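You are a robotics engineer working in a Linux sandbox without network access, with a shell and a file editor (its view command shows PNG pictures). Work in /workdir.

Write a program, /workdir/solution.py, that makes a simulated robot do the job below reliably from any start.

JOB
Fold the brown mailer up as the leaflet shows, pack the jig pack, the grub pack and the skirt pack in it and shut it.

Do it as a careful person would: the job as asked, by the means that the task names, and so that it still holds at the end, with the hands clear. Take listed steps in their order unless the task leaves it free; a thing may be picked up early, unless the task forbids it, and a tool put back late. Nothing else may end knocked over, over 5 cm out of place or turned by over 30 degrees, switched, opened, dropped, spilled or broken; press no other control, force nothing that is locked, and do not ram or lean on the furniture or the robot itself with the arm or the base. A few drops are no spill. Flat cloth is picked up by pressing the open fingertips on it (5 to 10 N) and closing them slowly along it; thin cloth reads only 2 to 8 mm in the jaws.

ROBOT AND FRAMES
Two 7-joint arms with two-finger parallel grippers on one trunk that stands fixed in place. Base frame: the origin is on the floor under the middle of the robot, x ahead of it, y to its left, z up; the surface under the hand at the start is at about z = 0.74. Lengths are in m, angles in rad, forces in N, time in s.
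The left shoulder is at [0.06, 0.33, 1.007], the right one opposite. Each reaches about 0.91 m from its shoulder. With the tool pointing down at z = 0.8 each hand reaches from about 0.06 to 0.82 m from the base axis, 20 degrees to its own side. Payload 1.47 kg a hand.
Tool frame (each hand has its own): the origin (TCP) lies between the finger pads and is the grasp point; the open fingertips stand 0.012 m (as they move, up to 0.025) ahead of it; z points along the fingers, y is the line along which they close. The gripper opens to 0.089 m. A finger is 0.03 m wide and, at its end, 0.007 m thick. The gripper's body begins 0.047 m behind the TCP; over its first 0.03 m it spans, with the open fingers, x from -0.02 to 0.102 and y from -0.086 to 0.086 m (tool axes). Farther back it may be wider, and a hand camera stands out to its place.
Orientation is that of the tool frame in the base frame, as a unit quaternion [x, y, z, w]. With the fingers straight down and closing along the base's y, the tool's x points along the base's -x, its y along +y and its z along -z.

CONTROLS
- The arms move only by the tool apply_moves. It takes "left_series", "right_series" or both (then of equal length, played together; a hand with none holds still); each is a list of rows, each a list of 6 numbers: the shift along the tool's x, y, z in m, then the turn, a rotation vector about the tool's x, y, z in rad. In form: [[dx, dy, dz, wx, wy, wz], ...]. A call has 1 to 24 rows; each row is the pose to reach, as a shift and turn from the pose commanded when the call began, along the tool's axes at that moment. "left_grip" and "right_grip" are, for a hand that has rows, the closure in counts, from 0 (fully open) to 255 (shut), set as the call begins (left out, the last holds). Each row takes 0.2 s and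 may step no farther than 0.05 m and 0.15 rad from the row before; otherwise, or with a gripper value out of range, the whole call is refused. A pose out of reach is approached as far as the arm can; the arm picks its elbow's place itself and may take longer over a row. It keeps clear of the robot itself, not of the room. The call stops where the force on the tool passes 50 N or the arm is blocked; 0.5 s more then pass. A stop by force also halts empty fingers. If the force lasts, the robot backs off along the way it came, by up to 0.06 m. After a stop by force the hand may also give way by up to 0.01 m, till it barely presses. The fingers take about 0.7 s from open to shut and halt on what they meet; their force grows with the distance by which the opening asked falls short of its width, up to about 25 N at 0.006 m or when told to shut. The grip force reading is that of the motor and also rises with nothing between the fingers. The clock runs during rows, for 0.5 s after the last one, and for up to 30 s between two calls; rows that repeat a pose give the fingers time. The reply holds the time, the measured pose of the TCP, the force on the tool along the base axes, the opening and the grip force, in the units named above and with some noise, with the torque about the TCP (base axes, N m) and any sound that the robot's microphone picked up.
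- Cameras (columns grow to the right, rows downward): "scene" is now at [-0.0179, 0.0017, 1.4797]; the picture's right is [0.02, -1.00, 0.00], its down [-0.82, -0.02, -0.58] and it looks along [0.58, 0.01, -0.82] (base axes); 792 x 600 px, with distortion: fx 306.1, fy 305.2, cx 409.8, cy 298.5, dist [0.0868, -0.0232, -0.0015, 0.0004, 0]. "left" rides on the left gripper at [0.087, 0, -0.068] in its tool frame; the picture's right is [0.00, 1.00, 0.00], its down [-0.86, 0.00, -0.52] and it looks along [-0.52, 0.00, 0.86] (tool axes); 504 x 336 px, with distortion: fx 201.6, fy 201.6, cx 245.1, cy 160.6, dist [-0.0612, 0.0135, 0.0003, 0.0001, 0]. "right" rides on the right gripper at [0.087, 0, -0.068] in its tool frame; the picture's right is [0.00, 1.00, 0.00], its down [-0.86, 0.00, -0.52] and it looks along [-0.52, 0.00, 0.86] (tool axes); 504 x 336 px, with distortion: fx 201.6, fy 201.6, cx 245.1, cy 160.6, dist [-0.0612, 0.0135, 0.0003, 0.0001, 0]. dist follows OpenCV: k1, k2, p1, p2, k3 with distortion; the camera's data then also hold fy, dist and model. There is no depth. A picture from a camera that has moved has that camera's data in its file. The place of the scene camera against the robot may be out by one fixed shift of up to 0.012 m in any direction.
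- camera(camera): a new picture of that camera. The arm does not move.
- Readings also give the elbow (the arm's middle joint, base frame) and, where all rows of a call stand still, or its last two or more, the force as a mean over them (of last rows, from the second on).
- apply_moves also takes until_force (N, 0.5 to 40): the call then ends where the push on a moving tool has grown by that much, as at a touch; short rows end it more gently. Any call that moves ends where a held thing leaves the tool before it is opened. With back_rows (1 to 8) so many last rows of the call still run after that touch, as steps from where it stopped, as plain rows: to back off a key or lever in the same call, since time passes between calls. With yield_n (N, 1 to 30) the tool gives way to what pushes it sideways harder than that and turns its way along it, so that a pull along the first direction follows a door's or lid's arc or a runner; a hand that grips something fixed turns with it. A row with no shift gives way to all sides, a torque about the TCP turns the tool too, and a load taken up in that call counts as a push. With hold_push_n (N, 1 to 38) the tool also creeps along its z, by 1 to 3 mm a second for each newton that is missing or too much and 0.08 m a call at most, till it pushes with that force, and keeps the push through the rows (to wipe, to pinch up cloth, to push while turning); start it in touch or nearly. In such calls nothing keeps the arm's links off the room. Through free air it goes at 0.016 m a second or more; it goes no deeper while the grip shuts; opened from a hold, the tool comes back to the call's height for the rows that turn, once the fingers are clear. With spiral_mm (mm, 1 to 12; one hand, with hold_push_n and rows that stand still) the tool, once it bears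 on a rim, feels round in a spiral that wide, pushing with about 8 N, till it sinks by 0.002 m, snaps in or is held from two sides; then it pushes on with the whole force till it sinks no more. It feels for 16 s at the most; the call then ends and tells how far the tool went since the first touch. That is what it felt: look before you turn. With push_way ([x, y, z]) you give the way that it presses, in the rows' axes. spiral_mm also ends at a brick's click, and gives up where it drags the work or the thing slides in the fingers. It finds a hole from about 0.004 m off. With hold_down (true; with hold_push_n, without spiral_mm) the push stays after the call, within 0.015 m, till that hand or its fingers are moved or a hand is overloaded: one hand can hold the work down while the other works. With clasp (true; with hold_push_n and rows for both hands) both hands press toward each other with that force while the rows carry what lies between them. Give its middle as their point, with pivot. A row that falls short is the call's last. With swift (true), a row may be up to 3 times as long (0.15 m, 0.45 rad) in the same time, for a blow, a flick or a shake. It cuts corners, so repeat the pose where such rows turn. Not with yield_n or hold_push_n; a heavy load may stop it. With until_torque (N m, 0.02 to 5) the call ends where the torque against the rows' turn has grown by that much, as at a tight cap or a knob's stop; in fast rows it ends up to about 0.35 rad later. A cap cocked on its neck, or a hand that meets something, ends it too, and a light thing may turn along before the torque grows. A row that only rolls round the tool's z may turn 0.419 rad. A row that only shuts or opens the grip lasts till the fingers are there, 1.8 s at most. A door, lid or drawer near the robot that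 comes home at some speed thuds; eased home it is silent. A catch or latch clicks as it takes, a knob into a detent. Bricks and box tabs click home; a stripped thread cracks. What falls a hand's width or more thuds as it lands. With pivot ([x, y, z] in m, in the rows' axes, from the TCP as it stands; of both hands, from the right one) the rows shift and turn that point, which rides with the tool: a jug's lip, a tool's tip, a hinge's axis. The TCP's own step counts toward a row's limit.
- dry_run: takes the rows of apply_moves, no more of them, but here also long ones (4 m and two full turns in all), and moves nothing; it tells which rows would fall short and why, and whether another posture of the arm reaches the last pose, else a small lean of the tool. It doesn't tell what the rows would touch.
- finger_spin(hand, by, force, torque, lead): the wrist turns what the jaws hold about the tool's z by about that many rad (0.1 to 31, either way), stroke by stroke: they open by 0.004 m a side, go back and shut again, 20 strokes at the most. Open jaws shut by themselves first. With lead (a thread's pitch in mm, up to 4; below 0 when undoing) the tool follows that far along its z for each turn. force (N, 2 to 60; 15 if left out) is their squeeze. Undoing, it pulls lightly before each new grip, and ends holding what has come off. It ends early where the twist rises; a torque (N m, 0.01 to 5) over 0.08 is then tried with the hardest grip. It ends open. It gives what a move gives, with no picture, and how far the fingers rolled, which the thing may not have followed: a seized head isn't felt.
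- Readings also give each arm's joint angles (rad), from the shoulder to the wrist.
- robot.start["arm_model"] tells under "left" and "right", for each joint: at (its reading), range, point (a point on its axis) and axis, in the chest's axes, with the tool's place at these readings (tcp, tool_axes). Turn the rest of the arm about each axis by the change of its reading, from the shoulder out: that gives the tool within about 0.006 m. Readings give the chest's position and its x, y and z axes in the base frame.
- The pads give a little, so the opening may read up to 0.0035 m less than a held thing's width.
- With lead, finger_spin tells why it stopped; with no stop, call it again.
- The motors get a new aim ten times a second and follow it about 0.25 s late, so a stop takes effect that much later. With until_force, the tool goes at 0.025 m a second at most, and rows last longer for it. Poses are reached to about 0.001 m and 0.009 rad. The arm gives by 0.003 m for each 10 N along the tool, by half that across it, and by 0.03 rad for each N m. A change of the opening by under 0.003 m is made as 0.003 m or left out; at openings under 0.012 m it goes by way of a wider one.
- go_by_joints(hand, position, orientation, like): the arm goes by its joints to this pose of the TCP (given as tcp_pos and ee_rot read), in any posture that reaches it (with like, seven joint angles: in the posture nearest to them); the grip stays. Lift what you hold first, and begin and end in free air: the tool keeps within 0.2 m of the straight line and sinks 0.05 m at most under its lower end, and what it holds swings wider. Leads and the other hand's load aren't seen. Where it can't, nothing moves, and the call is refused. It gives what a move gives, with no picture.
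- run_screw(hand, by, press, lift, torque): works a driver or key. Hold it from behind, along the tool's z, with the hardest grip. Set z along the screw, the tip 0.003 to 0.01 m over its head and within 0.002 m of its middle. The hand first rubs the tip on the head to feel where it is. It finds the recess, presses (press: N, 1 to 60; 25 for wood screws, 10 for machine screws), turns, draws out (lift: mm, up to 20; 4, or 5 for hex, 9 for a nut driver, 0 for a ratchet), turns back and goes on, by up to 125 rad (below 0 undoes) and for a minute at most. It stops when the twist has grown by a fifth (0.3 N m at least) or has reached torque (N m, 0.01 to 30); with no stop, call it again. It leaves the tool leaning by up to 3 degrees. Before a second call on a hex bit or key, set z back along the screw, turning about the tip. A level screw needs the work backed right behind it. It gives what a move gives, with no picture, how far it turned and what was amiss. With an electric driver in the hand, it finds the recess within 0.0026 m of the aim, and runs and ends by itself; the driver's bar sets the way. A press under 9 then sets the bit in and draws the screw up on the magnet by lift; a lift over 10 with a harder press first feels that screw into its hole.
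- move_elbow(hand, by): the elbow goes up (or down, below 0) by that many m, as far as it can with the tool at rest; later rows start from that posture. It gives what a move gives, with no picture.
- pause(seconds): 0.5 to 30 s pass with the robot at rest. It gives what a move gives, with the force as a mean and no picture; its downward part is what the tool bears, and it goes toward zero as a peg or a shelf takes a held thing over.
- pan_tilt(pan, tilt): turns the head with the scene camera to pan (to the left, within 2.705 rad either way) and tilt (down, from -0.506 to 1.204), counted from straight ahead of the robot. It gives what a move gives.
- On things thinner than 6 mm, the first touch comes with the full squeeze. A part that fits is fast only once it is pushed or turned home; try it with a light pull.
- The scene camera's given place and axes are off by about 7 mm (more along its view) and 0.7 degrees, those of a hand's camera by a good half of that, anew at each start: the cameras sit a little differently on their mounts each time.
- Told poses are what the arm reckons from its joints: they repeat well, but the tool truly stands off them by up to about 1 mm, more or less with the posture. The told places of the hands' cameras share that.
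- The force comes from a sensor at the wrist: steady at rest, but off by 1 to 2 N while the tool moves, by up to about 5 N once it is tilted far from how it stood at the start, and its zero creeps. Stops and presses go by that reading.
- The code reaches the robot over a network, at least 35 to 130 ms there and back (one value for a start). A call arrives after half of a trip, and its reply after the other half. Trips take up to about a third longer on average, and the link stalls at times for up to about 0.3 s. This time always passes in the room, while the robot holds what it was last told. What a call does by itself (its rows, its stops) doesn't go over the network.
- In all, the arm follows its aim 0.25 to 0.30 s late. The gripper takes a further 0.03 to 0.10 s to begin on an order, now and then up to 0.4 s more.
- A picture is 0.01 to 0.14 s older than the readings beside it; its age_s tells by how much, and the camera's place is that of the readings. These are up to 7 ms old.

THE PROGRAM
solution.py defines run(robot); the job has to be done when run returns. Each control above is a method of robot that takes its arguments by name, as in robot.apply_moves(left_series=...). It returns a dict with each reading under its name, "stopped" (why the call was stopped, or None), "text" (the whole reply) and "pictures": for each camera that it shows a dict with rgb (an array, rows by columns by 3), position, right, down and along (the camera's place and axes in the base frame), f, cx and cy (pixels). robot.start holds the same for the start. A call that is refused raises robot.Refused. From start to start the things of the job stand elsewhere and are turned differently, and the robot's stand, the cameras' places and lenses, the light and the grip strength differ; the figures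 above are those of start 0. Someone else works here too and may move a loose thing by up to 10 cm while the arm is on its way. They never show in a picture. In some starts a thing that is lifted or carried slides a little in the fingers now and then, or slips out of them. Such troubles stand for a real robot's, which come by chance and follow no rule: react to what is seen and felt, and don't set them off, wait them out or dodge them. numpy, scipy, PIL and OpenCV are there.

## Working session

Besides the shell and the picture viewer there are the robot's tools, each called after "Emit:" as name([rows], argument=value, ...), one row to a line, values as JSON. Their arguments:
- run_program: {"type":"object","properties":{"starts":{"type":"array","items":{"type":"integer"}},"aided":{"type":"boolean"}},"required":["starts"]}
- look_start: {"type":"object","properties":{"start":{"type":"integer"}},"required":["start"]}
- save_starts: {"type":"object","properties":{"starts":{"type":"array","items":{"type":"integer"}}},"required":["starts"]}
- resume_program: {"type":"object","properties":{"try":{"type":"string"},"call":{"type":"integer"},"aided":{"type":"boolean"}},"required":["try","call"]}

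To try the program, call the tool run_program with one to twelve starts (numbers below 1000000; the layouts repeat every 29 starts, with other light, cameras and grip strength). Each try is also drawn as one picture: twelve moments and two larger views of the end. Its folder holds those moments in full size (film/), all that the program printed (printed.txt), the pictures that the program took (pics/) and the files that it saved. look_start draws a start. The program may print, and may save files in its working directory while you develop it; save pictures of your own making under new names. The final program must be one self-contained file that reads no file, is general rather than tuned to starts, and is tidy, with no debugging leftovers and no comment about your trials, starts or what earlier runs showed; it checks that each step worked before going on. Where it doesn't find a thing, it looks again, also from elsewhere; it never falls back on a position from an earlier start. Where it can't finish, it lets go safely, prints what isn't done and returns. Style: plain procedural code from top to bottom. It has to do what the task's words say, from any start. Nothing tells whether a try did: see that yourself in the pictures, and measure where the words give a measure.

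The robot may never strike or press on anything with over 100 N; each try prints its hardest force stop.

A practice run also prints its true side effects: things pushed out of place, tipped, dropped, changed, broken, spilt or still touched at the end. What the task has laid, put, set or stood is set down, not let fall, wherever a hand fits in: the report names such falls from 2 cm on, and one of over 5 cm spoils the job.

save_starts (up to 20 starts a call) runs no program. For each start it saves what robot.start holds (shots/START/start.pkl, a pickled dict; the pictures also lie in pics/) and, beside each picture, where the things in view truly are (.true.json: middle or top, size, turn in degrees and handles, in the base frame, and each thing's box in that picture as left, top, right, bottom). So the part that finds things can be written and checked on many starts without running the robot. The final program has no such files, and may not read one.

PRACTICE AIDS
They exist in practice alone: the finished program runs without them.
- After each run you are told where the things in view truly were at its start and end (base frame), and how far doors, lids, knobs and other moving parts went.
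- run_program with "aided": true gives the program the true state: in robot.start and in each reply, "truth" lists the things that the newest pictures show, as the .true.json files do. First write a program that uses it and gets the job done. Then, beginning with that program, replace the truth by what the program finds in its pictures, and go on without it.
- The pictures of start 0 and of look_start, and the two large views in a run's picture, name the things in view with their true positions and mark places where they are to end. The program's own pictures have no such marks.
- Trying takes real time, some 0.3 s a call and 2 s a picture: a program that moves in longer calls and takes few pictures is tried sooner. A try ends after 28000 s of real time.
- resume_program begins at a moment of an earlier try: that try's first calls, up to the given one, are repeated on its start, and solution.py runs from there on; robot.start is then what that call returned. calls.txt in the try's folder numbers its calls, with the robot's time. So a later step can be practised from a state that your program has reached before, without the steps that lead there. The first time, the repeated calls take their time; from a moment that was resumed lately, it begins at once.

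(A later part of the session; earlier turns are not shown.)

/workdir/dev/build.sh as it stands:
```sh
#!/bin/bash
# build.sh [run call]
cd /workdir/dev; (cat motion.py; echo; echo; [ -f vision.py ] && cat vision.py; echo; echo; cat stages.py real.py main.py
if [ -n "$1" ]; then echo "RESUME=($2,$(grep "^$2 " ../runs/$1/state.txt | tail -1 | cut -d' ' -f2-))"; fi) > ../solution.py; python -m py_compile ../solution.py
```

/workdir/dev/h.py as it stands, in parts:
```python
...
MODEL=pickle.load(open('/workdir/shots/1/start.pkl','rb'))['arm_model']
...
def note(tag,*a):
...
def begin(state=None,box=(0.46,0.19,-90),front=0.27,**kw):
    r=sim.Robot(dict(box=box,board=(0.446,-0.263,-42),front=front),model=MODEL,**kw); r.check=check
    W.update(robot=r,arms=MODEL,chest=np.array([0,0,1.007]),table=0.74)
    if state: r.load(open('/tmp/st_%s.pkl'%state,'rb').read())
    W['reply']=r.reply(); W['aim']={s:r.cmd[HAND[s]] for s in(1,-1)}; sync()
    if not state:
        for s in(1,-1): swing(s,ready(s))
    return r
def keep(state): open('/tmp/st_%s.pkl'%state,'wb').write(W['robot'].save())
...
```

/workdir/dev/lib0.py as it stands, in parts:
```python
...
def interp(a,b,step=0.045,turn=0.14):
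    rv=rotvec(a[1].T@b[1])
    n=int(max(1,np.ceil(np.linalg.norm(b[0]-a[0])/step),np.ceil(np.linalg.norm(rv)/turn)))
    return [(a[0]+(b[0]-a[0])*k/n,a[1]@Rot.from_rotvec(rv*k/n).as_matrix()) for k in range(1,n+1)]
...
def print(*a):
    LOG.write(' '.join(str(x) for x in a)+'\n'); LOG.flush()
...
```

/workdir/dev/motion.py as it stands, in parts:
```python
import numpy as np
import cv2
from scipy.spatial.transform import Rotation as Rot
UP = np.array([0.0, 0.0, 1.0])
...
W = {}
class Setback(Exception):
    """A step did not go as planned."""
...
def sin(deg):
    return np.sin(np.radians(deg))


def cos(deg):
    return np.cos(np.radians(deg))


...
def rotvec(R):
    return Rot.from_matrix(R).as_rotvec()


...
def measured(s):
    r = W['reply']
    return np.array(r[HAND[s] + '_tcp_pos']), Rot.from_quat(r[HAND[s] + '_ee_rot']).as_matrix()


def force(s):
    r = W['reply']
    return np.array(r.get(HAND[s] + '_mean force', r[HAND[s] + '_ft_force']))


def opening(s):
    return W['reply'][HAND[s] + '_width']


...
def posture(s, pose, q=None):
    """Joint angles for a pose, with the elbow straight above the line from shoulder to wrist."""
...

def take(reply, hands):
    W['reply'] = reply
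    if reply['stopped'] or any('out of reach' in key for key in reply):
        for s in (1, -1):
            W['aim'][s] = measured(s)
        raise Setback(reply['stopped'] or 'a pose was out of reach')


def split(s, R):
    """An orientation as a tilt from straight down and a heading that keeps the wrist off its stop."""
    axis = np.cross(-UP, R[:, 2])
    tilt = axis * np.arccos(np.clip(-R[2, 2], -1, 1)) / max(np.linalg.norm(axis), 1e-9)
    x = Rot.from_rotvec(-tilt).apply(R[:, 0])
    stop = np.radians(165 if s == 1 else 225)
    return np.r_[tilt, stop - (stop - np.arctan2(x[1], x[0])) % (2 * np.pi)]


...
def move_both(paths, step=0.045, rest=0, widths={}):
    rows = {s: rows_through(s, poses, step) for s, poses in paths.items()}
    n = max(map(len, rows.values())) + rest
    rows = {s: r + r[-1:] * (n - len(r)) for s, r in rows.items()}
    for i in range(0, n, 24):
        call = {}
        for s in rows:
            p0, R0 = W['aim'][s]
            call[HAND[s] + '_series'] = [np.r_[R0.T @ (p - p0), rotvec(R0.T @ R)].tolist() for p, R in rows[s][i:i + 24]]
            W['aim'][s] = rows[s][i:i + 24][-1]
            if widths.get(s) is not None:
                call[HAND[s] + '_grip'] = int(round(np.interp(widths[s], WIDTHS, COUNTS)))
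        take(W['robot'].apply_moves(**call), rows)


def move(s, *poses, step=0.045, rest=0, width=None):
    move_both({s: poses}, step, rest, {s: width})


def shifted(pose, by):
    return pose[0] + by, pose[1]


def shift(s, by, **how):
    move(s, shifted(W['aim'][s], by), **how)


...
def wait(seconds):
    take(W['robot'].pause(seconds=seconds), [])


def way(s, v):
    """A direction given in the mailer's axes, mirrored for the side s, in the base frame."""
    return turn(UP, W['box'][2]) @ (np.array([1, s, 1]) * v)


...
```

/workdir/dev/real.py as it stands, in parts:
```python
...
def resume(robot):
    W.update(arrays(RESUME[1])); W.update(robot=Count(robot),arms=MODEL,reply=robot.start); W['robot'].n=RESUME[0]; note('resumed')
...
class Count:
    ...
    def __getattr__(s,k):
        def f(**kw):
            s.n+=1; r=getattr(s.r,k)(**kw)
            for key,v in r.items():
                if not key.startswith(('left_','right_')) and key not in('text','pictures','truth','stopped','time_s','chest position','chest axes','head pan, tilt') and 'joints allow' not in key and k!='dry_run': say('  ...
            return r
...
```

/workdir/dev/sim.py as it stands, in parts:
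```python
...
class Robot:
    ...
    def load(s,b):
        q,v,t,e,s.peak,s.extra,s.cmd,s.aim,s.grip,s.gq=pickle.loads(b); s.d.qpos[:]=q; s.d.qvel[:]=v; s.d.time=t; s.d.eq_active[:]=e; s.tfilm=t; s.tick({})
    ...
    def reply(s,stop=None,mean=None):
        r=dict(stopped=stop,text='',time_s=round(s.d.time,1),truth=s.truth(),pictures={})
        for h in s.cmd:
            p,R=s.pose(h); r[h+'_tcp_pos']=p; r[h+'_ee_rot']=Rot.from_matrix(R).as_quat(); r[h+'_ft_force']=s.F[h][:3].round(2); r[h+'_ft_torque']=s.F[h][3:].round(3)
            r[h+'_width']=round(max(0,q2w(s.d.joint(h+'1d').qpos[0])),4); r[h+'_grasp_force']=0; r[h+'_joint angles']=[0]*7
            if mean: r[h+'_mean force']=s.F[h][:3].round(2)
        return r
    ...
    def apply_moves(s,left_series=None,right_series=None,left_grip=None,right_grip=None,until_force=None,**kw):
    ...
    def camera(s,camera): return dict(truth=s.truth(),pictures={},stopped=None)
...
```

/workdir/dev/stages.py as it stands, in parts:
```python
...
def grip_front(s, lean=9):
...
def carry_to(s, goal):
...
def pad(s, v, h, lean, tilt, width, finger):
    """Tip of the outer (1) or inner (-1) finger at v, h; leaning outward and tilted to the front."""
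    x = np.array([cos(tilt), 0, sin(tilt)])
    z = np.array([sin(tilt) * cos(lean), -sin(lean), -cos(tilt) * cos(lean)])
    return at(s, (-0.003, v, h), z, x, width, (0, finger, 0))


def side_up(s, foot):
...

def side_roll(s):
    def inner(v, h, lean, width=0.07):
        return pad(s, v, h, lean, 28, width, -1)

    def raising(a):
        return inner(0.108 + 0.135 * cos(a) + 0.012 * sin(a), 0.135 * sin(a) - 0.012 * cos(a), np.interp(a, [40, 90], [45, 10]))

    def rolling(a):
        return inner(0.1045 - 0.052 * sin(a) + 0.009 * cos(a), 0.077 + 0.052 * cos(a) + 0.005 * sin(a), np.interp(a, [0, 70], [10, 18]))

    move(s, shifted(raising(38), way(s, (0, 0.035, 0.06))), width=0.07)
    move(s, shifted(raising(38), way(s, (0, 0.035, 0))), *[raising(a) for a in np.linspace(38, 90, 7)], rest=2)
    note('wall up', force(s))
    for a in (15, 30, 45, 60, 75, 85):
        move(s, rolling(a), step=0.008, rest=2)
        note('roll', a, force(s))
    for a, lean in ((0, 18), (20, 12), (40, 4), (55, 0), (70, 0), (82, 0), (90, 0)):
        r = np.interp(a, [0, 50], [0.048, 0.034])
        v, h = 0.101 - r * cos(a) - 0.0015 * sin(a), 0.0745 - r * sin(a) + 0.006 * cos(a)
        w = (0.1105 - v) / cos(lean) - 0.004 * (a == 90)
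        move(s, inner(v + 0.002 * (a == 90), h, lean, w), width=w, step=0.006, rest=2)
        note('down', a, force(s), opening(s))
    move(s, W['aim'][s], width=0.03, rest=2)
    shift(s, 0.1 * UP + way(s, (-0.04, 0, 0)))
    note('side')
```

Emit:
resume_program(try="030_start9", call=81, aided=true)

```text
start 9: the program ran to its end; ended at 262 s after 55 calls; force stops 0; side effects: lure box front is still touched; lure box right side is still touched; lure box right inner is still touched; picture: runs/031_start9/film.png
truly, at the start (base frame, m): brown mailer middle [0.573, 0.24, 0.741], turned -78.0 degrees; jig pack middle [0.682, -0.175, 0.76], turned -175.0 degrees; brown mailer inside top [0.577, 0.241, 0.743], turned -78.0 degrees; grub pack middle [0.694, -0.254, 0.76], turned -172.0 degrees; skirt pack middle [0.705, -0.334, 0.76], turned -168.0 degrees; brown mailer front wall middle [0.472, 0.219, 0.741], turned to 0.0 degrees (shut 90.0, open 0.0); brown mailer left front ear middle [0.446, 0.352, 0.741], turned to -0.0 degrees (shut 90.0, open 0.0); brown mailer right front ear middle [0.501, 0.087, 0.741], turned to -0.0 degrees (shut 90.0, open 0.0); brown mailer left outer wall middle [0.543, 0.382, 0.741], turned to 0.0 degrees (shut 90.0, open 0.0); brown mailer right outer wall middle [0.602, 0.098, 0.741], turned to 0.0 degrees (shut 90.0, open 0.0); brown mailer left wall top middle [0.535, 0.421, 0.741], turned to 0.0 degrees (shut 90.0, open 0.0); brown mailer back wall middle [0.674, 0.261, 0.741], turned to -0.0 degrees (shut 90.0, open 0.0); brown mailer right wall top middle [0.61, 0.059, 0.741], turned to 0.0 degrees (shut 90.0, open 0.0); brown mailer left inner wall middle [0.527, 0.46, 0.741], turned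 to 0.0 degrees (shut 90.0, open 0.0); brown mailer left back ear middle [0.645, 0.393, 0.741], turned to 0.0 degrees (shut 90.0, open 0.0); brown mailer right inner wall middle [0.618, 0.021, 0.741], turned to 0.0 degrees (shut 90.0, open 0.0)
truly, at the end (base frame, m): brown mailer middle [0.499, 0.251, 0.742], turned -90.0 degrees; jig pack middle [0.682, -0.175, 0.76], turned -175.0 degrees; brown mailer inside top [0.503, 0.251, 0.743], turned -90.0 degrees; grub pack middle [0.694, -0.254, 0.76], turned -172.0 degrees; skirt pack middle [0.705, -0.334, 0.76], turned -168.0 degrees; brown mailer right wall top middle [0.499, 0.145, 0.817], turned to 48.6 degrees (shut 90.0, open 0.0); brown mailer right inner wall middle [0.499, 0.175, 0.796], turned to 81.9 degrees (shut 90.0, open 0.0); brown mailer right outer wall middle [0.499, 0.143, 0.778], turned to 90.0 degrees (shut 90.0, open 0.0); brown mailer right front ear middle [0.463, 0.146, 0.777], turned to 90.7 degrees (shut 90.0, open 0.0); brown mailer front wall middle [0.432, 0.251, 0.778], turned to 90.0 degrees (shut 90.0, open 0.0); brown mailer left front ear middle [0.462, 0.355, 0.777], turned to 91.7 degrees (shut 90.0, open 0.0); brown mailer right back ear middle [0.543, 0.148, 0.782], turned to 92.6 degrees (shut 90.0, open 0.0); brown mailer left back ear middle [0.542, 0.359, 0.782], turned to 84.6 degrees (shut 90.0, open 0.0); brown mailer right lid wing middle [0.592, 0.127, 0.878], turned to 1.0 degrees (shut 90.0, open 0.0); brown mailer left outer wall middle [0.498, 0.396, 0.742], turned to 0.4 degrees (shut 90.0, open 0.0); brown mailer back wall middle [0.572, 0.251, 0.777], turned to 78.7 degrees (shut 90.0, open 0.0)
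truly, parts that move: brown mailer front wall turns from 90 (shut) to 0 (open) degrees: 0 at the start, 0 to 144.4 on the way, 90 at the end; brown mailer left front ear turns from 90 (shut) to 0 (open) degrees: -0 at the start, -21.5 to 165.3 on the way, 91.7 at the end; brown mailer right front ear turns from 90 (shut) to 0 (open) degrees: -0 at the start, -21.5 to 160.7 on the way, 90.7 at the end; brown mailer left outer wall turns from 90 (shut) to 0 (open) degrees: 0 at the start, 0 to 5.3 on the way, 0.4 at the end; brown mailer right outer wall turns from 90 (shut) to 0 (open) degrees: 0 at the start, -2.3 to 90.4 on the way, 90 at the end; brown mailer left wall top turns from 90 (shut) to 0 (open) degrees: 0 at the start, 0 to 0.8 on the way, 0.7 at the end; brown mailer back wall turns from 90 (shut) to 0 (open) degrees: -0 at the start, -0 to 148.3 on the way, 78.7 at the end; brown mailer right wall top turns from 90 (shut) to 0 (open) degrees: 0 at the start, -0.3 to 66 on the way, 48.6 at the end
```

```bash
cd /workdir; cut -c1-200 runs/031_start9/log.txt; ls runs/031_start9/pics runs/031_start9/film
```

```text
156.0 #81 resumed brow(0.496, 0.164, 0.741, 18.0, 0) jig (0.682, -0.175, 0.76, -85.0, 0) grub(0.694, -0.254, 0.76, -82.0, 0) skir(0.705, -0.334, 0.76, -78.0, 0) LLW=1 RFE=-8 LBE=-12 LFE=-8 RLW=1 lid=1
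   NOTE #82 taken : 
157.1 #83 seen 
165.1 #86 gripped [-0.1  0.2  0.3] 0.0027 brow(0.497, 0.164, 0.742, 18.0, 0) FW=81 BW=85 RBE=-11
167.7 #88 upright [-0.0003 -0.0003 -0.0015] brow(0.498, 0.164, 0.741, 18.0, 0) FW=90 BW=82
170.6 #90 carried [-0.5  0.5  1.9] brow(0.501, 0.19, 0.741, 0.0, 0) BW=81
179.1 #93 ear in [-0.8  0.8  0. ] brow(0.502, 0.189, 0.742, 0.0, 0) LBE=153 BW=76
181.1 #94 ear brow(0.501, 0.19, 0.741, 0.0, 0) LBE=85
187.6 #96 ear in [ 0.6  0.9 -0.2] brow(0.5, 0.19, 0.742, 0.0, 0) LFE=165
190.3 #97 ear brow(0.501, 0.19, 0.742, 0.0, 0) LFE=92
198.9 #101 home brow(0.501, 0.19, 0.741, 0.0, 0)
206.5 #104 gripped [ 0.06 -0.25  0.27] 0.0027 brow(0.5, 0.19, 0.742, 0.0, 0) FW=80
209.1 #106 upright [-0.0006  0.     -0.0017] brow(0.5, 0.19, 0.741, 0.0, 0) FW=90
211.9 #108 carried [-0.7 -1.5  4.3] brow(0.499, 0.25, 0.742, 0.0, 0)
220.3 #111 ear in [-1.2 -0.7  0.3] brow(0.499, 0.252, 0.741, 0.0, 0) RBE=158 BW=78
223.1 #112 ear brow(0.499, 0.251, 0.741, 0.0, 0) RBE=88
230.3 #114 ear in [-0.1 -0.3  0.1] RFE=160
232.4 #115 ear brow(0.498, 0.251, 0.741, 0.0, 0) RFE=91
232.4 #115 ears done 
   NOTE #116 taken : 
   NOTE #117 taken : 
   NOTE #118 taken : 
236.2 #121 rolled [-0.1  0.2 -0.1] brow(0.497, 0.251, 0.765, 0.0, 10) FW=83 LOW=5
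238.4 #122 under [-0.6 -0.5  0.4] ROW=-2
240.6 #123 level [-0.4 -0.6 -0.1] [-0.9  0.5  3.2] brow(0.499, 0.25, 0.741, 0.0, 0) RIW=4 FW=90 RWT=5 ROW=9 LOW=1
243.8 #124 wall up [-0.3 -1.1  0.4] RIW=6 RWT=6 ROW=86
245.4 #125 wall free [-0.5  0.1  0.1] brow(0.499, 0.25, 0.742, 0.0, 0) RIW=1 RWT=1 ROW=39
245.4 #125 side up 
249.6 #127 wall up [-0.4 -0.9  0.5] RIW=4 RWT=4 ROW=87
251.2 #128 roll 15 [ 0.2 -1.3  0.5] brow(0.499, 0.251, 0.742, 0.0, 0) RIW=9 RWT=10 ROW=90 RBE=91
252.6 #129 roll 30 [-0.1 -2.2  0.5] RIW=12 RWT=16
254.0 #130 roll 45 [ 0.6 -1.7  2.5] brow(0.499, 0.251, 0.741, 0.0, 0) RIW=14 RWT=29 RBE=92
255.4 #131 roll 60 [ 0.5 -1.8  1.9] RWT=44 RBE=94
256.8 #132 roll 75 [ 0.4 -1.3  2.2] RWT=60 RBE=97
258.2 #133 roll 85 [-0.3 -1.1  3.4] RWT=66 RIW=17 RBE=98
259.4 #134 down 0 [-0.5 -0.9  3.9] 0.0612 RWT=64 RIW=27
260.8 #135 down 20 [ 0.1 -0.5  3.9] 0.0515 RWT=52 RIW=62 RBE=95
   NOTE #136 stopped in row 4 (right hand) : the held thing left the tool; the commanded pose is now the measured one
262.4 #136 SETBACK stopped in row 4 (right hand): the held thing left the tool; the commanded pose is now the measured one [0.1 2.1 3.1] [0.6 0.5 4.8] brow(0.499, 0.251, 0.742, 0.0, 0) RWT=49 RIW=82 R
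real 410 s
runs/031_start9/film:
00_0s.png
01_20s.png
02_36s.png
03_55s.png
04_77s.png
05_95s.png
06_125s.png
07_146s.png
08_165s.png
09_203s.png
10_233s.png
11_262s.png

runs/031_start9/pics:
106_scene.json
106_scene.png
146_right.json
146_right.png
147_left.json
147_left.png
148_scene.json
148_scene.png
```

View /workdir/runs/031_start9/film.png

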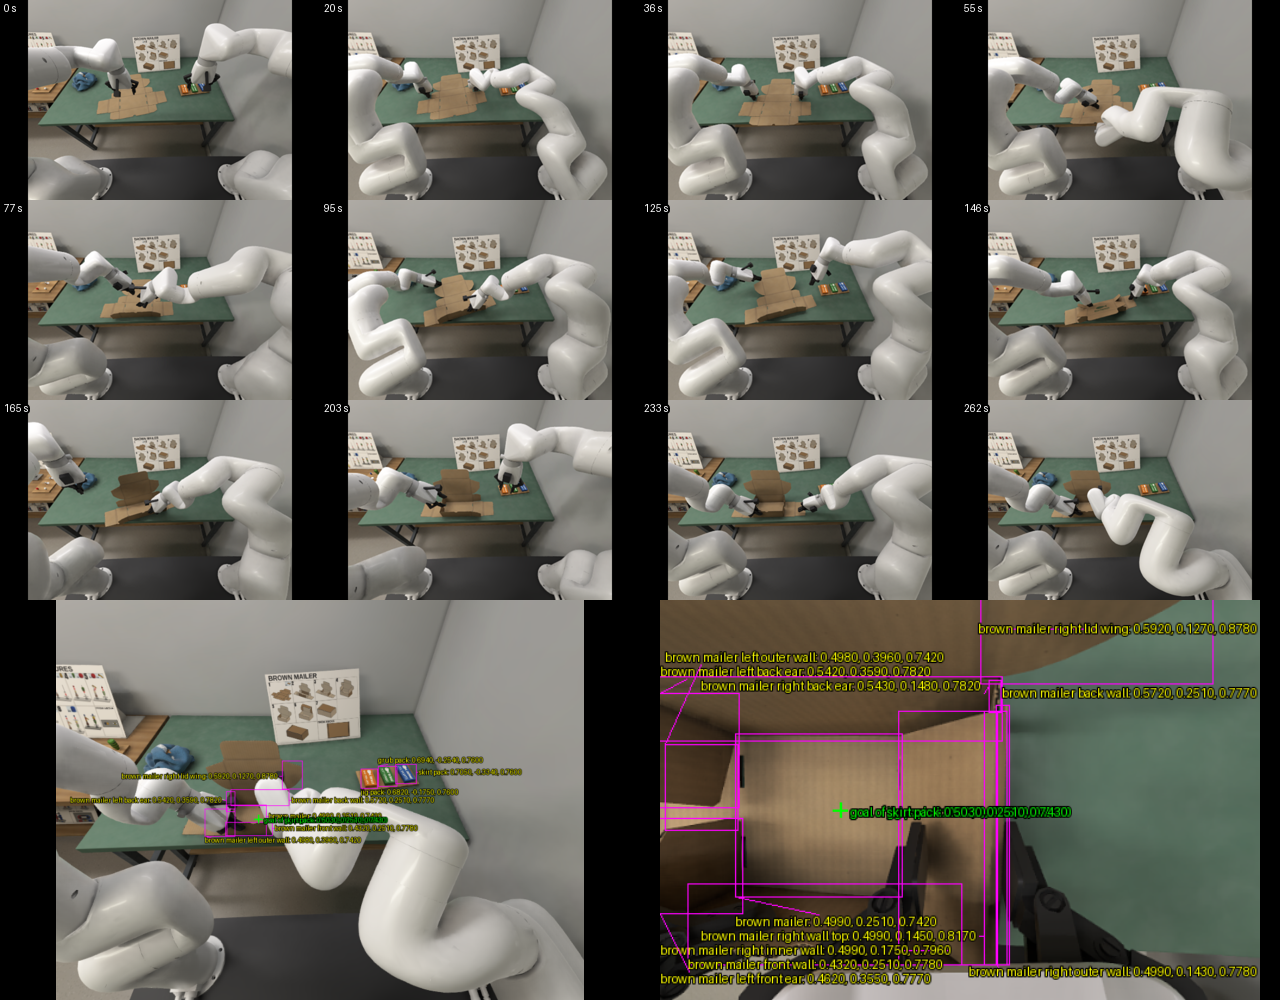

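```bash
cd /workdir/dev; python - <<'E'
s=open('motion.py').read()
old=s[s.index("def take(reply, hands):"):s.index("def split(s, R):")]
new='''def take(reply, hands):
    """Keep a reply; returns the row at which something slid out of the fingers, if it did."""
    W['reply'] = reply
    why = reply['stopped'] or next((f'{key}: {reply[key]}' for key in reply if 'out of reach' in key), None)
    if why is None:
        return None
    for s in hands:
        W['aim'][s] = measured(s)
    if 'held thing left' not in why:
        raise Setback(why)
    return int(re.search(r'row (\\d+)', why).group(1))


'''
s=s.replace(old,new).replace("import numpy as np\nimport cv2","import re\n\nimport cv2\nimport numpy as np")
s=s.replace("""        take(W['robot'].apply_moves(**call), rows)
""","""        row = take(W['robot'].apply_moves(**call), rows)
        if row:
            return move_both({s: r[i + row - 1:] for s, r in rows.items()}, step, 0, widths)
""")
open('motion.py','w').write(s)
s=open('stages.py').read()
old=s[s.index("def side_roll(s):"):]
new='''def side_roll(s):
    def inner(v, h, lean, width=0.07):
        return pad(s, v, h, lean, 28, width, -1)

    def raising(a):
        return inner(0.108 + 0.135 * cos(a) + 0.012 * sin(a), 0.135 * sin(a) - 0.012 * cos(a), np.interp(a, [40, 90], [45, 20]))

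    move(s, shifted(raising(38), way(s, (0, 0.035, 0.06))), width=0.07)
    move(s, shifted(raising(38), way(s, (0, 0.035, 0))), *[raising(a) for a in np.linspace(38, 90, 7)], rest=2)
    note('wall up', force(s))
    side_down(s)


def side_down(s):
    def inner(v, h, lean, width=0.07):
        return pad(s, v, h, lean, 28, width, -1)

    def rolling(top, bend, r, lean, width=0.07):
        a = top + bend
        v = 0.108 - 0.007 * sin(top) - r * sin(a) + 0.0015 * cos(a) + 0.007 * max(0, cos(a))
        h = 0.0745 + 0.007 * cos(top) + r * cos(a) + 0.006 * sin(a)
        return inner(v, h, lean, width)

    for top, bend, r in ((5, 5, 0.04), (20, 14, 0.028), (40, 16, 0.025), (60, 16, 0.025), (75, 16, 0.025), (90, 16, 0.025), (90, 26, 0.025)):
        move(s, rolling(top, bend, r, 20), step=0.008, rest=2)
        note('roll', top, force(s))
    for a, lean in ((35, 12), (50, 4), (65, 0), (78, 0), (90, 0)):
        r = np.interp(a, [30, 70], [0.027, 0.034])
        v, h = 0.101 - r * cos(a) - 0.0015 * sin(a), 0.0745 - r * sin(a) + 0.005 * cos(a)
        w = (0.1105 - v) / cos(lean) + np.interp(a, [50, 78, 90], [0.006, 0.0, -0.004])
        move(s, inner(v + 0.002 * (a == 90), h, lean, w), width=w, step=0.006, rest=2)
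        note('down', a, force(s), opening(s))
    for k in range(3):
        shift(s, -0.004 * UP, step=0.004, rest=2)
        note('pull', force(s), opening(s))
    move(s, W['aim'][s], width=0.03, rest=2)
    note('opened', force(s), opening(s))
    shift(s, 0.1 * UP + way(s, (-0.04, 0, 0)))
    note('side')
'''
s=s.replace(old,new)
open('stages.py','w').write(s)
E
cat > /tmp/t.py <<'E'
exec(open('/workdir/dev/h.py').read())
r=begin(box=(0.46,0.19,-90),front=0.24)
import mujoco
def setup(r,ang):
    for n,(a,p) in ang.items():
        i=r.names.index(n); r.d.qpos[r.qa[i]]=np.radians(a); r.peak[i]=p; r.extra[i]=a-(0.55*p-7)
    r.wait(0.5)
setup(r,{'front wall':(85,145),'back wall':(82,145),**{s+' '+e+' ear':(90,162) for s in('left','right') for e in('front','back')}}); note('set')
try:
    grip_front(1); carry_to(1,(0.46,0.25,0)); r.flap=False; side_up(-1,0.26); keep('sideup'); side_roll(-1); keep('side')
except Setback as e: note('SETBACK',e)
E
python /tmp/t.py 2>&1 | cut -c1-260 | head -70
```

```text
  5.7 set FW=85 BW=80 LFE=90 LBE=90 RFE=90 RBE=90 (0.46, 0.19, 0.0, 0.0) || 
 12.7 gripped [ 0.15 -0.07 -0.09] 0.0027 FW=81 BW=79 || front wall|L tip 11N, front wall|L link ~5mm
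 15.3 upright [-0.0006  0.0001 -0.002 ] FW=90 || front wall|L tip 6N, front wall|L link ~5mm
 18.1 carried [-0.  -1.6  3.3] (0.459, 0.249, 0.0, 0.0) || front wall|L tip 6N, front wall|L link ~5mm
 21.1 rolled [ 0.06  0.01 -0.21] FW=84 BW=77 LOW=4 LWT=1 (0.459, 0.252, -0.7, 8.8) || front wall|L tip 5N, front wall|L link ~5mm
 23.3 under [0. 0. 0.] (0.459, 0.252, -0.7, 8.7) || front wall|L tip 5N, front wall|L link ~5mm
 25.5 level [-0.1 -0.5 -0.7] [0.1 1.6 3.1] FW=90 BW=78 LOW=0 LWT=-0 ROW=9 RWT=5 RIW=5 (0.46, 0.251, 0.1, 0.0) || front wall|L tip 6N, front wall|L link ~5mm, R inner wall|R tip 1N
 28.7 wall up [ 0.4 -1.1 -0.2] ROW=87 (0.459, 0.251, -0.1, 0.0) || front wall|L tip 6N, R inner wall|R tip 1N, front wall|L link ~5mm IK:right j6~0
 30.3 wall free [0. 0. 0.] ROW=42 RWT=-0 RIW=-0 || front wall|L tip 5N, R inner wall|R tip 1N, front wall|L link ~5mm IK:right j6~0
 34.3 wall up [-0.  -0.9 -0.4] ROW=85 RWT=5 RIW=5 (0.459, 0.251, 0.0, 0.0) || front wall|L tip 5N, front wall|L link ~5mm, R inner wall|R rib 1N IK:right j6~0
 35.9 roll 5 [-0.  -1.1  0.8] ROW=90 || front wall|L tip 5N, R inner wall|R rib 2N, front wall|L link ~5mm IK:right j6~0
 37.5 roll 20 [ 0.  -3.5  5.3] RBE=92 RWT=15 RIW=13 || front wall|L tip 5N, R inner wall|R rib 3N, front wall|L link ~5mm, R inner wall|R tip 5N IK:right j6~0
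 38.9 roll 40 [ 0.  -1.7  5.7] RWT=39 || front wall|L tip 5N, R inner wall|R tip 6N, front wall|L link ~5mm
 40.3 roll 60 [ 0.  -4.   5.5] BW=80 RBE=94 RWT=58 || front wall|L tip 5N, R inner wall|R tip 6N, front wall|L link ~5mm IK:right j6~0
 41.7 roll 75 [ 0.  -3.5  6.5] RWT=64 RIW=27 (0.459, 0.251, 0.1, 0.0) || front wall|L tip 5N, R inner wall|R tip 8N, front wall|L link ~5mm
 43.1 roll 90 [ 0.  -1.1  6.4] ROW=89 RWT=67 RIW=43 || front wall|L tip 5N, R inner wall|R tip 7N, front wall|L link ~5mm IK:right j6~0
 44.3 roll 90 [ 0.  -0.   6.3] RBE=92 RWT=69 RIW=51 || front wall|L tip 5N, R inner wall|R tip 6N, front wall|L link ~5mm
 45.9 down 35 [0.4 0.6 3.2] 0.0403 BW=81 RBE=89 ROW=87 RWT=65 RIW=66 (0.46, 0.25, 0.1, 0.0) || front wall|L tip 7N, R inner wall|R tip 7N, front wall|L link ~5mm
 47.1 down 50 [0.1 1.5 3.4] 0.0366 RWT=69 RIW=73 || front wall|L tip 6N, R inner wall|R tip 4N, front wall|L link ~5mm
 48.5 down 65 [0.  2.  2.7] 0.0278 BW=82 ROW=88 RWT=68 RIW=88 || front wall|L tip 6N, R inner wall|R tip 4N, R outer wall|R tip 11N, front wall|L link ~5mm, R link|R outer wall ~8mm
 49.7 down 78 [-0.   1.3  2. ] 0.0184 RWT=61 RIW=107 (0.46, 0.251, 0.1, 0.0) || front wall|L tip 6N, R inner wall|R tip 4N, R outer wall|R tip 4N, front wall|L link ~5mm, R link|R outer wall ~6mm, R link|R wall top ~7mm
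 50.9 down 90 [-0.3  1.7  5. ] 0.0088 ROW=90 RWT=57 RIW=123 || front wall|L tip 7N, R outer wall|R tip 8N, R inner wall|R tip 9N, front wall|L link ~5mm, R link|R outer wall ~6mm, R link|R wall top ~6mm, R inner wall|R link ~6mm
 52.3 pull [-0.2  1.   7.4] 0.0088 RWT=58 RIW=122 || front wall|L tip 5N, R outer wall|R tip 2N, R inner wall|R tip 3N, front wall|L link ~5mm, R link|R outer wall ~6mm, R link|R wall top ~6mm, R inner wall|R link ~6mm
 53.7 pull [-0.1  0.2  7. ] 0.0088 BW=82 || front wall|L tip 5N, R outer wall|R tip 3N, R inner wall|R tip 3N, front wall|L link ~5mm, R link|R outer wall ~6mm, R link|R wall top ~6mm, R inner wall|R link ~6mm
 55.1 pull [-0.1 -0.3  6.6] 0.0088  || front wall|L tip 5N, R outer wall|R tip 3N, R inner wall|R tip 3N, front wall|L link ~5mm, R link|R outer wall ~6mm, R link|R wall top ~6mm, R inner wall|R link ~6mm, R body|R wall top ~8mm
 56.3 opened [-0.1  1.3  0.7] 0.0303 RWT=55 RIW=113 (0.46, 0.25, 0.0, 0.0) || front wall|L tip 5N, R inner wall|R tip 2N, front wall|L link ~5mm, R body|R wall top ~4mm, R body|R inner wall ~5mm
 57.5 side BW=80 ROW=47 RWT=37 RIW=69 (0.459, 0.25, -0.1, 0.0) || front wall|L tip 7N, R inner wall|R tip 4N, front wall|L link ~5mm, R body|R inner wall ~5mm, R outer wall|R tip 2N, R tip|R wall top 2N
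```

```bash
cd /workdir; python - <<'E'
import json,glob
seen={}
for f in sorted(glob.glob('shots/*/pics/*.true.json'))+glob.glob('runs/031*/pics/*.true.json'):
    d=json.load(open(f))
    for x in (d if isinstance(d,list) else d.get('things',d)):
        if 'mailer' in x['name'] and x['name'] not in seen: seen[x['name']]=x
for k,v in seen.items(): print({a:b for a,b in v.items() if a not in('box',)})
E
```

```text
{'name': 'brown mailer', 'centre': [0.48, 0.195, 0.741], 'size': [0.216, 0.133, 0.003], 'yaw': -107.0, 'tilt': 0, 'foot_top_z': [0.74, 0.743]}
{'name': 'brown mailer inside', 'top': [0.484, 0.194, 0.743], 'size': [0.172, 0.106], 'yaw': -107.0}
{'name': 'brown mailer right inner wall', 'centre': [0.414, -0.019, 0.741], 'handles': [[0.406, -0.046, 0.741]], 'moves': 'turns', 'axis': [-0.96, 0.29, 0.0], 'pivot': [0.425, 0.015, 0.741], 'now': 0.0, 'shut_open': [90.0, 0.0]}
{'name': 'brown mailer right wall top', 'centre': [0.426, 0.018, 0.741], 'moves': 'turns', 'axis': [-0.96, 0.29, 0.0], 'pivot': [0.427, 0.022, 0.741], 'now': 0.0, 'shut_open': [90.0, 0.0]}
{'name': 'brown mailer front wall', 'centre': [0.382, 0.225, 0.741], 'moves': 'turns', 'axis': [0.29, 0.96, 0.0], 'pivot': [0.416, 0.214, 0.741], 'now': 0.0, 'shut_open': [90.0, 0.0]}
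{'name': 'brown mailer right outer wall', 'centre': [0.438, 0.056, 0.741], 'moves': 'turns', 'axis': [-0.96, 0.29, 0.0], 'pivot': [0.448, 0.091, 0.741], 'now': 0.0, 'shut_open': [90.0, 0.0]}
{'name': 'brown mailer right back ear', 'centre': [0.538, 0.036, 0.741], 'handles': [[0.527, 0.014, 0.741]], 'moves': 'turns', 'axis': [-0.96, 0.29, 0.0], 'pivot': [0.549, 0.064, 0.741], 'now': 0.0, 'shut_open': [90.0, 0.0]}
{'name': 'brown mailer right front ear', 'centre': [0.343, 0.096, 0.741], 'handles': [[0.34, 0.071, 0.741]], 'moves': 'turns', 'axis': [-0.96, 0.29, 0.0], 'pivot': [0.35, 0.125, 0.741], 'now': -0.0, 'shut_open': [90.0, 0.0]}
{'name': 'brown mailer left front ear', 'centre': [0.422, 0.354, 0.741], 'handles': [[0.433, 0.376, 0.741]], 'moves': 'turns', 'axis': [0.96, -0.29, 0.0], 'pivot': [0.411, 0.326, 0.741], 'now': -0.0, 'shut_open': [90.0, 0.0]}
{'name': 'brown mailer back wall', 'centre': [0.579, 0.165, 0.741], 'moves': 'turns', 'axis': [-0.29, -0.96, 0.0], 'pivot': [0.544, 0.176, 0.741], 'now': -0.0, 'shut_open': [90.0, 0.0]}
{'name': 'brown mailer left outer wall', 'centre': [0.522, 0.334, 0.741], 'moves': 'turns', 'axis': [0.96, -0.29, 0.0], 'pivot': [0.512, 0.299, 0.741], 'now': 0.0, 'shut_open': [90.0, 0.0]}
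{'name': 'brown mailer right lid wing', 'centre': [0.64, 0.016, 0.741], 'handles': [[0.644, -0.015, 0.741]], 'moves': 'turns', 'axis': [-0.96, 0.29, 0.0], 'pivot': [0.646, 0.043, 0.741], 'now': 0.0, 'shut_open': [90.0, 0.0]}
{'name': 'brown mailer left wall top', 'centre': [0.476, 0.355, 0.741], 'moves': 'turns', 'axis': [1.0, 0.0, 0.0], 'pivot': [0.476, 0.351, 0.741], 'now': 0.0, 'shut_open': [90.0, 0.0]}
{'name': 'brown mailer left back ear', 'centre': [0.528, 0.305, 0.741], 'handles': [[0.524, 0.33, 0.741]], 'moves': 'turns', 'axis': [1.0, 0.0, 0.0], 'pivot': [0.53, 0.275, 0.741], 'now': 0.0, 'shut_open': [90.0, 0.0]}
{'name': 'brown mailer lid', 'centre': [0.721, 0.058, 0.741], 'moves': 'turns', 'axis': [-0.81, -0.58, 0.0], 'pivot': [0.683, 0.11, 0.741], 'now': 0.0, 'shut_open': [90.0, 0.0]}
{'name': 'brown mailer left inner wall', 'centre': [0.576, 0.408, 0.741], 'handles': [[0.58, 0.436, 0.741]], 'moves': 'turns', 'axis': [0.99, -0.16, 0.0], 'pivot': [0.57, 0.373, 0.741], 'now': 0.0, 'shut_open': [90.0, 0.0]}
{'name': 'brown mailer left lid wing', 'centre': [0.664, 0.239, 0.741], 'handles': [[0.658, 0.27, 0.741]], 'moves': 'turns', 'axis': [0.81, 0.59, 0.0], 'pivot': [0.678, 0.216, 0.741], 'now': 0.0, 'shut_open': [90.0, 0.0]}
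```

```bash
cd /workdir; tail -12 runs/031_start9/calls.txt | cut -c1-120; cd dev; cat > main.py <<'E'
def main(robot):
    resume(robot); side_down(-1)
    for c in('right','left','scene'): W['robot'].camera(camera=c)
    wait(0.5); note('end')
E
./build.sh 031_start9 127
```

```text
125 245.4 s apply_moves
126 246.6 s apply_moves
127 249.6 s apply_moves
128 251.2 s apply_moves
129 252.6 s apply_moves
130 254.0 s apply_moves
131 255.4 s apply_moves
132 256.8 s apply_moves
133 258.2 s apply_moves
134 259.4 s apply_moves
135 260.8 s apply_moves
136 262.4 s apply_moves
```

Emit:
resume_program(try="031_start9", call=127, aided=true)

```text
start 9: the program ran to its end; ended at 276 s after 21 calls; force stops 0; side effects: lure box front is still touched; lure box right inner is still touched; picture: runs/032_start9/film.png
truly, at the start (base frame, m): brown mailer middle [0.573, 0.24, 0.741], turned -78.0 degrees; jig pack middle [0.682, -0.175, 0.76], turned -175.0 degrees; brown mailer inside top [0.577, 0.241, 0.743], turned -78.0 degrees; grub pack middle [0.694, -0.254, 0.76], turned -172.0 degrees; skirt pack middle [0.705, -0.334, 0.76], turned -168.0 degrees; brown mailer front wall middle [0.472, 0.219, 0.741], turned to 0.0 degrees (shut 90.0, open 0.0); brown mailer left front ear middle [0.446, 0.352, 0.741], turned to -0.0 degrees (shut 90.0, open 0.0); brown mailer right front ear middle [0.501, 0.087, 0.741], turned to -0.0 degrees (shut 90.0, open 0.0); brown mailer left outer wall middle [0.543, 0.382, 0.741], turned to 0.0 degrees (shut 90.0, open 0.0); brown mailer right outer wall middle [0.602, 0.098, 0.741], turned to 0.0 degrees (shut 90.0, open 0.0); brown mailer left wall top middle [0.535, 0.421, 0.741], turned to 0.0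 degrees (shut 90.0, open 0.0); brown mailer back wall middle [0.674, 0.261, 0.741], turned to -0.0 degrees (shut 90.0, open 0.0); brown mailer right wall top middle [0.61, 0.059, 0.741], turned to 0.0 degrees (shut 90.0, open 0.0); brown mailer left inner wall middle [0.527, 0.46, 0.741], turned to 0.0 degrees (shut 90.0, open 0.0); brown mailer left back ear middle [0.645, 0.393, 0.741], turned to 0.0 degrees (shut 90.0, open 0.0); brown mailer right inner wall middle [0.618, 0.021, 0.741], turned to 0.0 degrees (shut 90.0, open 0.0)
truly, at the end (base frame, m): brown mailer middle [0.498, 0.25, 0.741], turned -90.0 degrees; jig pack middle [0.682, -0.175, 0.76], turned -175.0 degrees; brown mailer inside top [0.502, 0.25, 0.743], turned -90.0 degrees; grub pack middle [0.694, -0.254, 0.76], turned -172.0 degrees; skirt pack middle [0.705, -0.334, 0.76], turned -168.0 degrees; brown mailer front wall middle [0.432, 0.25, 0.778], turned to 90.2 degrees (shut 90.0, open 0.0); brown mailer left front ear middle [0.462, 0.354, 0.777], turned to 91.6 degrees (shut 90.0, open 0.0); brown mailer right inner wall middle [0.498, 0.147, 0.841], turned to 21.5 degrees (shut 90.0, open 0.0); brown mailer right wall top middle [0.498, 0.119, 0.814], turned to 44.1 degrees (shut 90.0, open 0.0); brown mailer right front ear middle [0.461, 0.145, 0.777], turned to 90.6 degrees (shut 90.0, open 0.0); brown mailer left back ear middle [0.542, 0.357, 0.782], turned to 84.6 degrees (shut 90.0, open 0.0); brown mailer right outer wall middle [0.498, 0.129, 0.776], turned to 71.2 degrees (shut 90.0, open 0.0); brown mailer left outer wall middle [0.499, 0.395, 0.742], turned to 0.3 degrees (shut 90.0, open 0.0); brown mailer right back ear middle [0.541, 0.143, 0.782], turned to 87.9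 degrees (shut 90.0, open 0.0); brown mailer right lid wing middle [0.589, 0.125, 0.878], turned to 1.0 degrees (shut 90.0, open 0.0); brown mailer back wall middle [0.571, 0.249, 0.778], turned to 79.2 degrees (shut 90.0, open 0.0)
truly, parts that move: brown mailer front wall turns from 90 (shut) to 0 (open) degrees: 0 at the start, 0 to 90.2 on the way, 90.2 at the end; brown mailer left front ear turns from 90 (shut) to 0 (open) degrees: -0 at the start, -8 to 165.3 on the way, 91.6 at the end; brown mailer right front ear turns from 90 (shut) to 0 (open) degrees: -0 at the start, -8 to 160.7 on the way, 90.6 at the end; brown mailer left outer wall turns from 90 (shut) to 0 (open) degrees: 0 at the start, 0 to 5.3 on the way, 0.3 at the end; brown mailer right outer wall turns from 90 (shut) to 0 (open) degrees: 0 at the start, -2.3 to 90.4 on the way, 71.2 at the end; brown mailer left wall top turns from 90 (shut) to 0 (open) degrees: 0 at the start, 0 to 0.8 on the way, 0.7 at the end; brown mailer back wall turns from 90 (shut) to 0 (open) degrees: -0 at the start, -0 to 86.2 on the way, 79.2 at the end; brown mailer right wall top turns from 90 (shut) to 0 (open) degrees: 0 at the start, -0.3 to 69.2 on the way, 44.1 at the end
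```

```bash
cd /workdir; cut -c1-200 runs/032_start9/log.txt
```

```text
249.6 #127 resumed brow(0.499, 0.25, 0.742, 0.0, 0) jig (0.682, -0.175, 0.76, -85.0, 0) grub(0.694, -0.254, 0.76, -82.0, 0) skir(0.705, -0.334, 0.76, -78.0, 0) RIW=4 FW=90 LFE=92 RWT=4 RLW=1 ROW=87 LB
251.2 #128 roll 5 [-0.4 -1.   0.2] brow(0.499, 0.251, 0.742, 0.0, 0) RWT=5 ROW=90 RBE=90
252.8 #129 roll 20 [-0.3 -2.   3.2] brow(0.499, 0.251, 0.741, 0.0, 0) RIW=11 RWT=13
254.2 #130 roll 40 [-0.6 -2.3  4.2] RWT=20 RIW=12 RBE=91
255.6 #131 roll 60 [ 0.6 -1.9  4.7] RWT=28
257.0 #132 roll 75 [ 0.8 -1.5  5.1] RWT=34 RBE=92
258.4 #133 roll 90 [ 0.7 -1.   6.3] RWT=40 RIW=10
259.6 #134 roll 90 [ 0.8 -1.1  6.7] RWT=43 RBE=94
261.3 #135 down 35 [ 0.4 -4.9  4.7] 0.0437 RWT=58 RFE=92 RBE=96
262.5 #136 down 50 [ 1.9 -3.1  7.9] 0.0398 RWT=64 RIW=14 RBE=98
263.9 #137 down 65 [ 2.4 -1.3 12.7] 0.0331 RWT=66 RIW=19 RFE=91 BW=78
265.3 #138 down 78 [ 1.8 -0.5 18.4] 0.0331 RWT=67
266.5 #139 down 90 [ 1.3  0.7 19.8] 0.0335 RIW=21 ROW=89 RBE=95
267.9 #140 pull [ 2.9  0.4 20.7] 0.0335 RIW=27 ROW=88 RBE=93
269.3 #141 pull [ 3.6  0.2 19.6] 0.032 brow(0.498, 0.251, 0.741, 0.0, 0) RWT=63 RIW=40
270.7 #142 pull [ 3.3 -0.8 21.8] 0.0316 ROW=89 RIW=42 BW=80
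273.4 #143 opened [-1.2 -0.4  5.5] 0.0347 RWT=69 ROW=88 RIW=30 RBE=92
274.6 #144 side brow(0.498, 0.25, 0.741, 0.0, 0) RIW=21 RWT=43 ROW=68 RBE=88
   NOTE #145 taken : 
   NOTE #146 taken : 
   NOTE #147 taken : 
275.8 #148 end RWT=44 ROW=71
real 318 s
```

```bash
cd /workdir; ls runs/032_start9 runs/032_start9/film runs/032_start9/pics; tail -22 runs/032_start9/printed.txt | cut -c1-200; python - <<'E'
exec(open('/workdir/dev/h.py').read())
W.update(box=np.array([0.5,0.25,0]),table=0.74,arms=MODEL,chest=np.array([0,0,1.007]))
for lean,tilt in((20,28),(0,28),(20,15),(0,15),(20,40),(0,40)):
    p=pad(-1,0.08,0.09,lean,tilt,0.07,-1); q,e=posture(-1,p); print(lean,tilt,p[0],q,e)
E
```

```text
runs/032_start9:
calls.txt
film
film.png
log.txt
pics
printed.txt
solution.py
state.txt

runs/032_start9/film:
00_153s.png
01_161s.png
02_171s.png
03_181s.png
04_191s.png
05_203s.png
06_229s.png
07_244s.png
08_257s.png
09_271s.png
10_275s.png
11_276s.png

runs/032_start9/pics:
180_right.json
180_right.png
181_left.json
181_left.png
182_scene.json
182_scene.png
20 28 [0.4944 0.1308 0.8348] [ 0.7476  0.4855  0.      2.0187 -0.805   0.068   1.4486] 3.752832372220263e-05
0 28 [0.4883 0.135  0.8464] [ 0.9092  0.516   0.      1.8035 -0.6881  0.6227  1.437 ] 5.399864593108503e-06
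20 15 [0.4956 0.1308 0.8353] [0.8156 0.4872 0.     1.955  0.2121 0.2758 0.5774] 7.541591936049395e-05
0 15 [0.4922 0.135  0.8479] [ 0.8742  0.5659  0.      1.6665 -0.292   0.7607  1.0715] 3.116269565790584e-06
20 40 [0.4935 0.1308 0.8342] [ 0.7678  0.4954  0.      1.9313 -1.7742  0.178   2.348 ] 6.573101431752842e-05
0 40 [0.4851 0.135  0.8442] [ 0.9478  0.5064  0.      1.8651 -1.1023  0.6248  1.8304] 5.360616609073116e-05
```

View /workdir/runs/032_start9/film/09_271s.png

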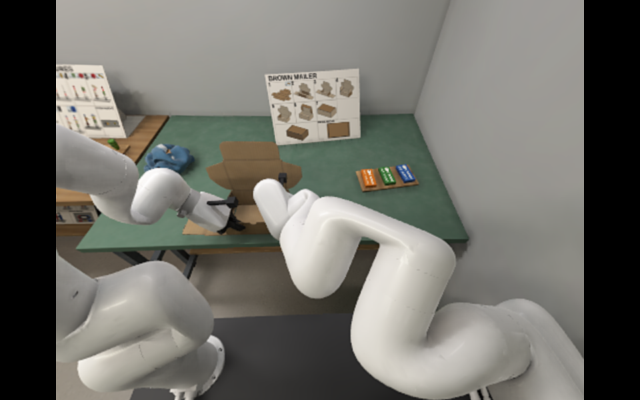

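```bash
cd /workdir/dev; cat >> real.py <<'E'
def err(s):
    p,R=measured(s); p0,R0=W['aim'][s]
    return 'err mm %s deg %.1f'%(np.round((p-p0)*1000,1),np.degrees(np.linalg.norm(rotvec(R@R0.T))))
def snap(*cams):
    for c in cams: W['robot'].camera(camera=c)
E
sed -i "s/key not in('text',/key not in('taken','text',/" real.py
cat > main.py <<'E'
def main(robot):
    resume(robot); s=-1
    def inner(v, h, lean, width=0.07):
        return pad(s, v, h, lean, 28, width, -1)
    def rolling(top, bend, r, lean, width=0.07):
        a = top + bend
        v = 0.108 - 0.007 * sin(top) - r * sin(a) + 0.0015 * cos(a) + 0.007 * max(0, cos(a))
        h = 0.0745 + 0.007 * cos(top) + r * cos(a) + 0.006 * sin(a)
        return inner(v, h, lean, width)
    for top, bend, r in ((5, 5, 0.04), (20, 14, 0.028), (40, 16, 0.025), (60, 16, 0.025), (90, 16, 0.025)):
        move(s, rolling(top, bend, r, 20), step=0.008, rest=2)
        note('roll', top, force(s), err(s), opening(s), W['reply']['right_grasp_force']); snap('right')
    snap('left')
E
./build.sh 031_start9 127
```

```text
(no output)
```

Emit:
resume_program(try="031_start9", call=127, aided=true)

```text
start 9: the program ran to its end; ended at 258 s after 11 calls; force stops 0; side effects: lure box front is still touched; lure box right inner is still touched; picture: runs/033_start9/film.png
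truly, at the start (base frame, m): brown mailer middle [0.573, 0.24, 0.741], turned -78.0 degrees; jig pack middle [0.682, -0.175, 0.76], turned -175.0 degrees; brown mailer inside top [0.577, 0.241, 0.743], turned -78.0 degrees; grub pack middle [0.694, -0.254, 0.76], turned -172.0 degrees; skirt pack middle [0.705, -0.334, 0.76], turned -168.0 degrees; brown mailer front wall middle [0.472, 0.219, 0.741], turned to 0.0 degrees (shut 90.0, open 0.0); brown mailer left front ear middle [0.446, 0.352, 0.741], turned to -0.0 degrees (shut 90.0, open 0.0); brown mailer right front ear middle [0.501, 0.087, 0.741], turned to -0.0 degrees (shut 90.0, open 0.0); brown mailer left outer wall middle [0.543, 0.382, 0.741], turned to 0.0 degrees (shut 90.0, open 0.0); brown mailer right outer wall middle [0.602, 0.098, 0.741], turned to 0.0 degrees (shut 90.0, open 0.0); brown mailer left wall top middle [0.535, 0.421, 0.741], turned to 0.0 degrees (shut 90.0, open 0.0); brown mailer back wall middle [0.674, 0.261, 0.741], turned to -0.0 degrees (shut 90.0, open 0.0); brown mailer right wall top middle [0.61, 0.059, 0.741], turned to 0.0 degrees (shut 90.0, open 0.0); brown mailer left inner wall middle [0.527, 0.46, 0.741], turned to 0.0 degrees (shut 90.0, open 0.0); brown mailer left back ear middle [0.645, 0.393, 0.741], turned to 0.0 degrees (shut 90.0, open 0.0); brown mailer right inner wall middle [0.618, 0.021, 0.741], turned to 0.0 degrees (shut 90.0, open 0.0)
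truly, at the end (base frame, m): brown mailer middle [0.499, 0.251, 0.741], turned -90.0 degrees; brown mailer inside top [0.503, 0.251, 0.743], turned -90.0 degrees; brown mailer right wall top middle [0.499, 0.145, 0.817], turned to 40.5 degrees (shut 90.0, open 0.0); brown mailer right outer wall middle [0.499, 0.143, 0.778], turned to 90.4 degrees (shut 90.0, open 0.0); brown mailer right inner wall middle [0.499, 0.175, 0.842], turned to 10.4 degrees (shut 90.0, open 0.0); brown mailer right front ear middle [0.463, 0.146, 0.777], turned to 90.8 degrees (shut 90.0, open 0.0); brown mailer front wall middle [0.432, 0.251, 0.778], turned to 90.0 degrees (shut 90.0, open 0.0); brown mailer right back ear middle [0.544, 0.148, 0.782], turned to 93.3 degrees (shut 90.0, open 0.0); brown mailer left front ear middle [0.462, 0.355, 0.777], turned to 91.7 degrees (shut 90.0, open 0.0); brown mailer right lid wing middle [0.594, 0.126, 0.877], turned to 1.0 degrees (shut 90.0, open 0.0); brown mailer left back ear middle [0.544, 0.358, 0.782], turned to 84.6 degrees (shut 90.0, open 0.0); brown mailer left outer wall middle [0.499, 0.396, 0.742], turned to 0.4 degrees (shut 90.0, open 0.0); brown mailer back wall middle [0.573, 0.251, 0.777], turned to 77.5 degrees (shut 90.0, open 0.0); brown mailer left wall top middle [0.499, 0.436, 0.742], turned to 0.7 degrees (shut 90.0, open 0.0); brown mailer lid middle [0.595, 0.251, 0.876], turned to 0.5 degrees (shut 90.0, open 0.0); brown mailer left inner wall middle [0.499, 0.475, 0.743], turned to 0.6 degrees (shut 90.0, open 0.0)
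truly, parts that move: brown mailer front wall turns from 90 (shut) to 0 (open) degrees: 0 at the start, 0 to 90 on the way, 90 at the end; brown mailer left front ear turns from 90 (shut) to 0 (open) degrees: -0 at the start, -0 to 91.7 on the way, 91.7 at the end; brown mailer right front ear turns from 90 (shut) to 0 (open) degrees: -0 at the start, -0 to 90.8 on the way, 90.8 at the end; brown mailer left outer wall turns from 90 (shut) to 0 (open) degrees: 0 at the start, 0 to 0.4 on the way, 0.4 at the end; brown mailer right outer wall turns from 90 (shut) to 0 (open) degrees: 0 at the start, 0 to 90.4 on the way, 90.4 at the end; brown mailer left wall top turns from 90 (shut) to 0 (open) degrees: 0 at the start, 0 to 0.7 on the way, 0.7 at the end; brown mailer back wall turns from 90 (shut) to 0 (open) degrees: -0 at the start, -0 to 77.5 on the way, 77.5 at the end; brown mailer right wall top turns from 90 (shut) to 0 (open) degrees: 0 at the start, 0 to 40.5 on the way, 40.5 at the end
```

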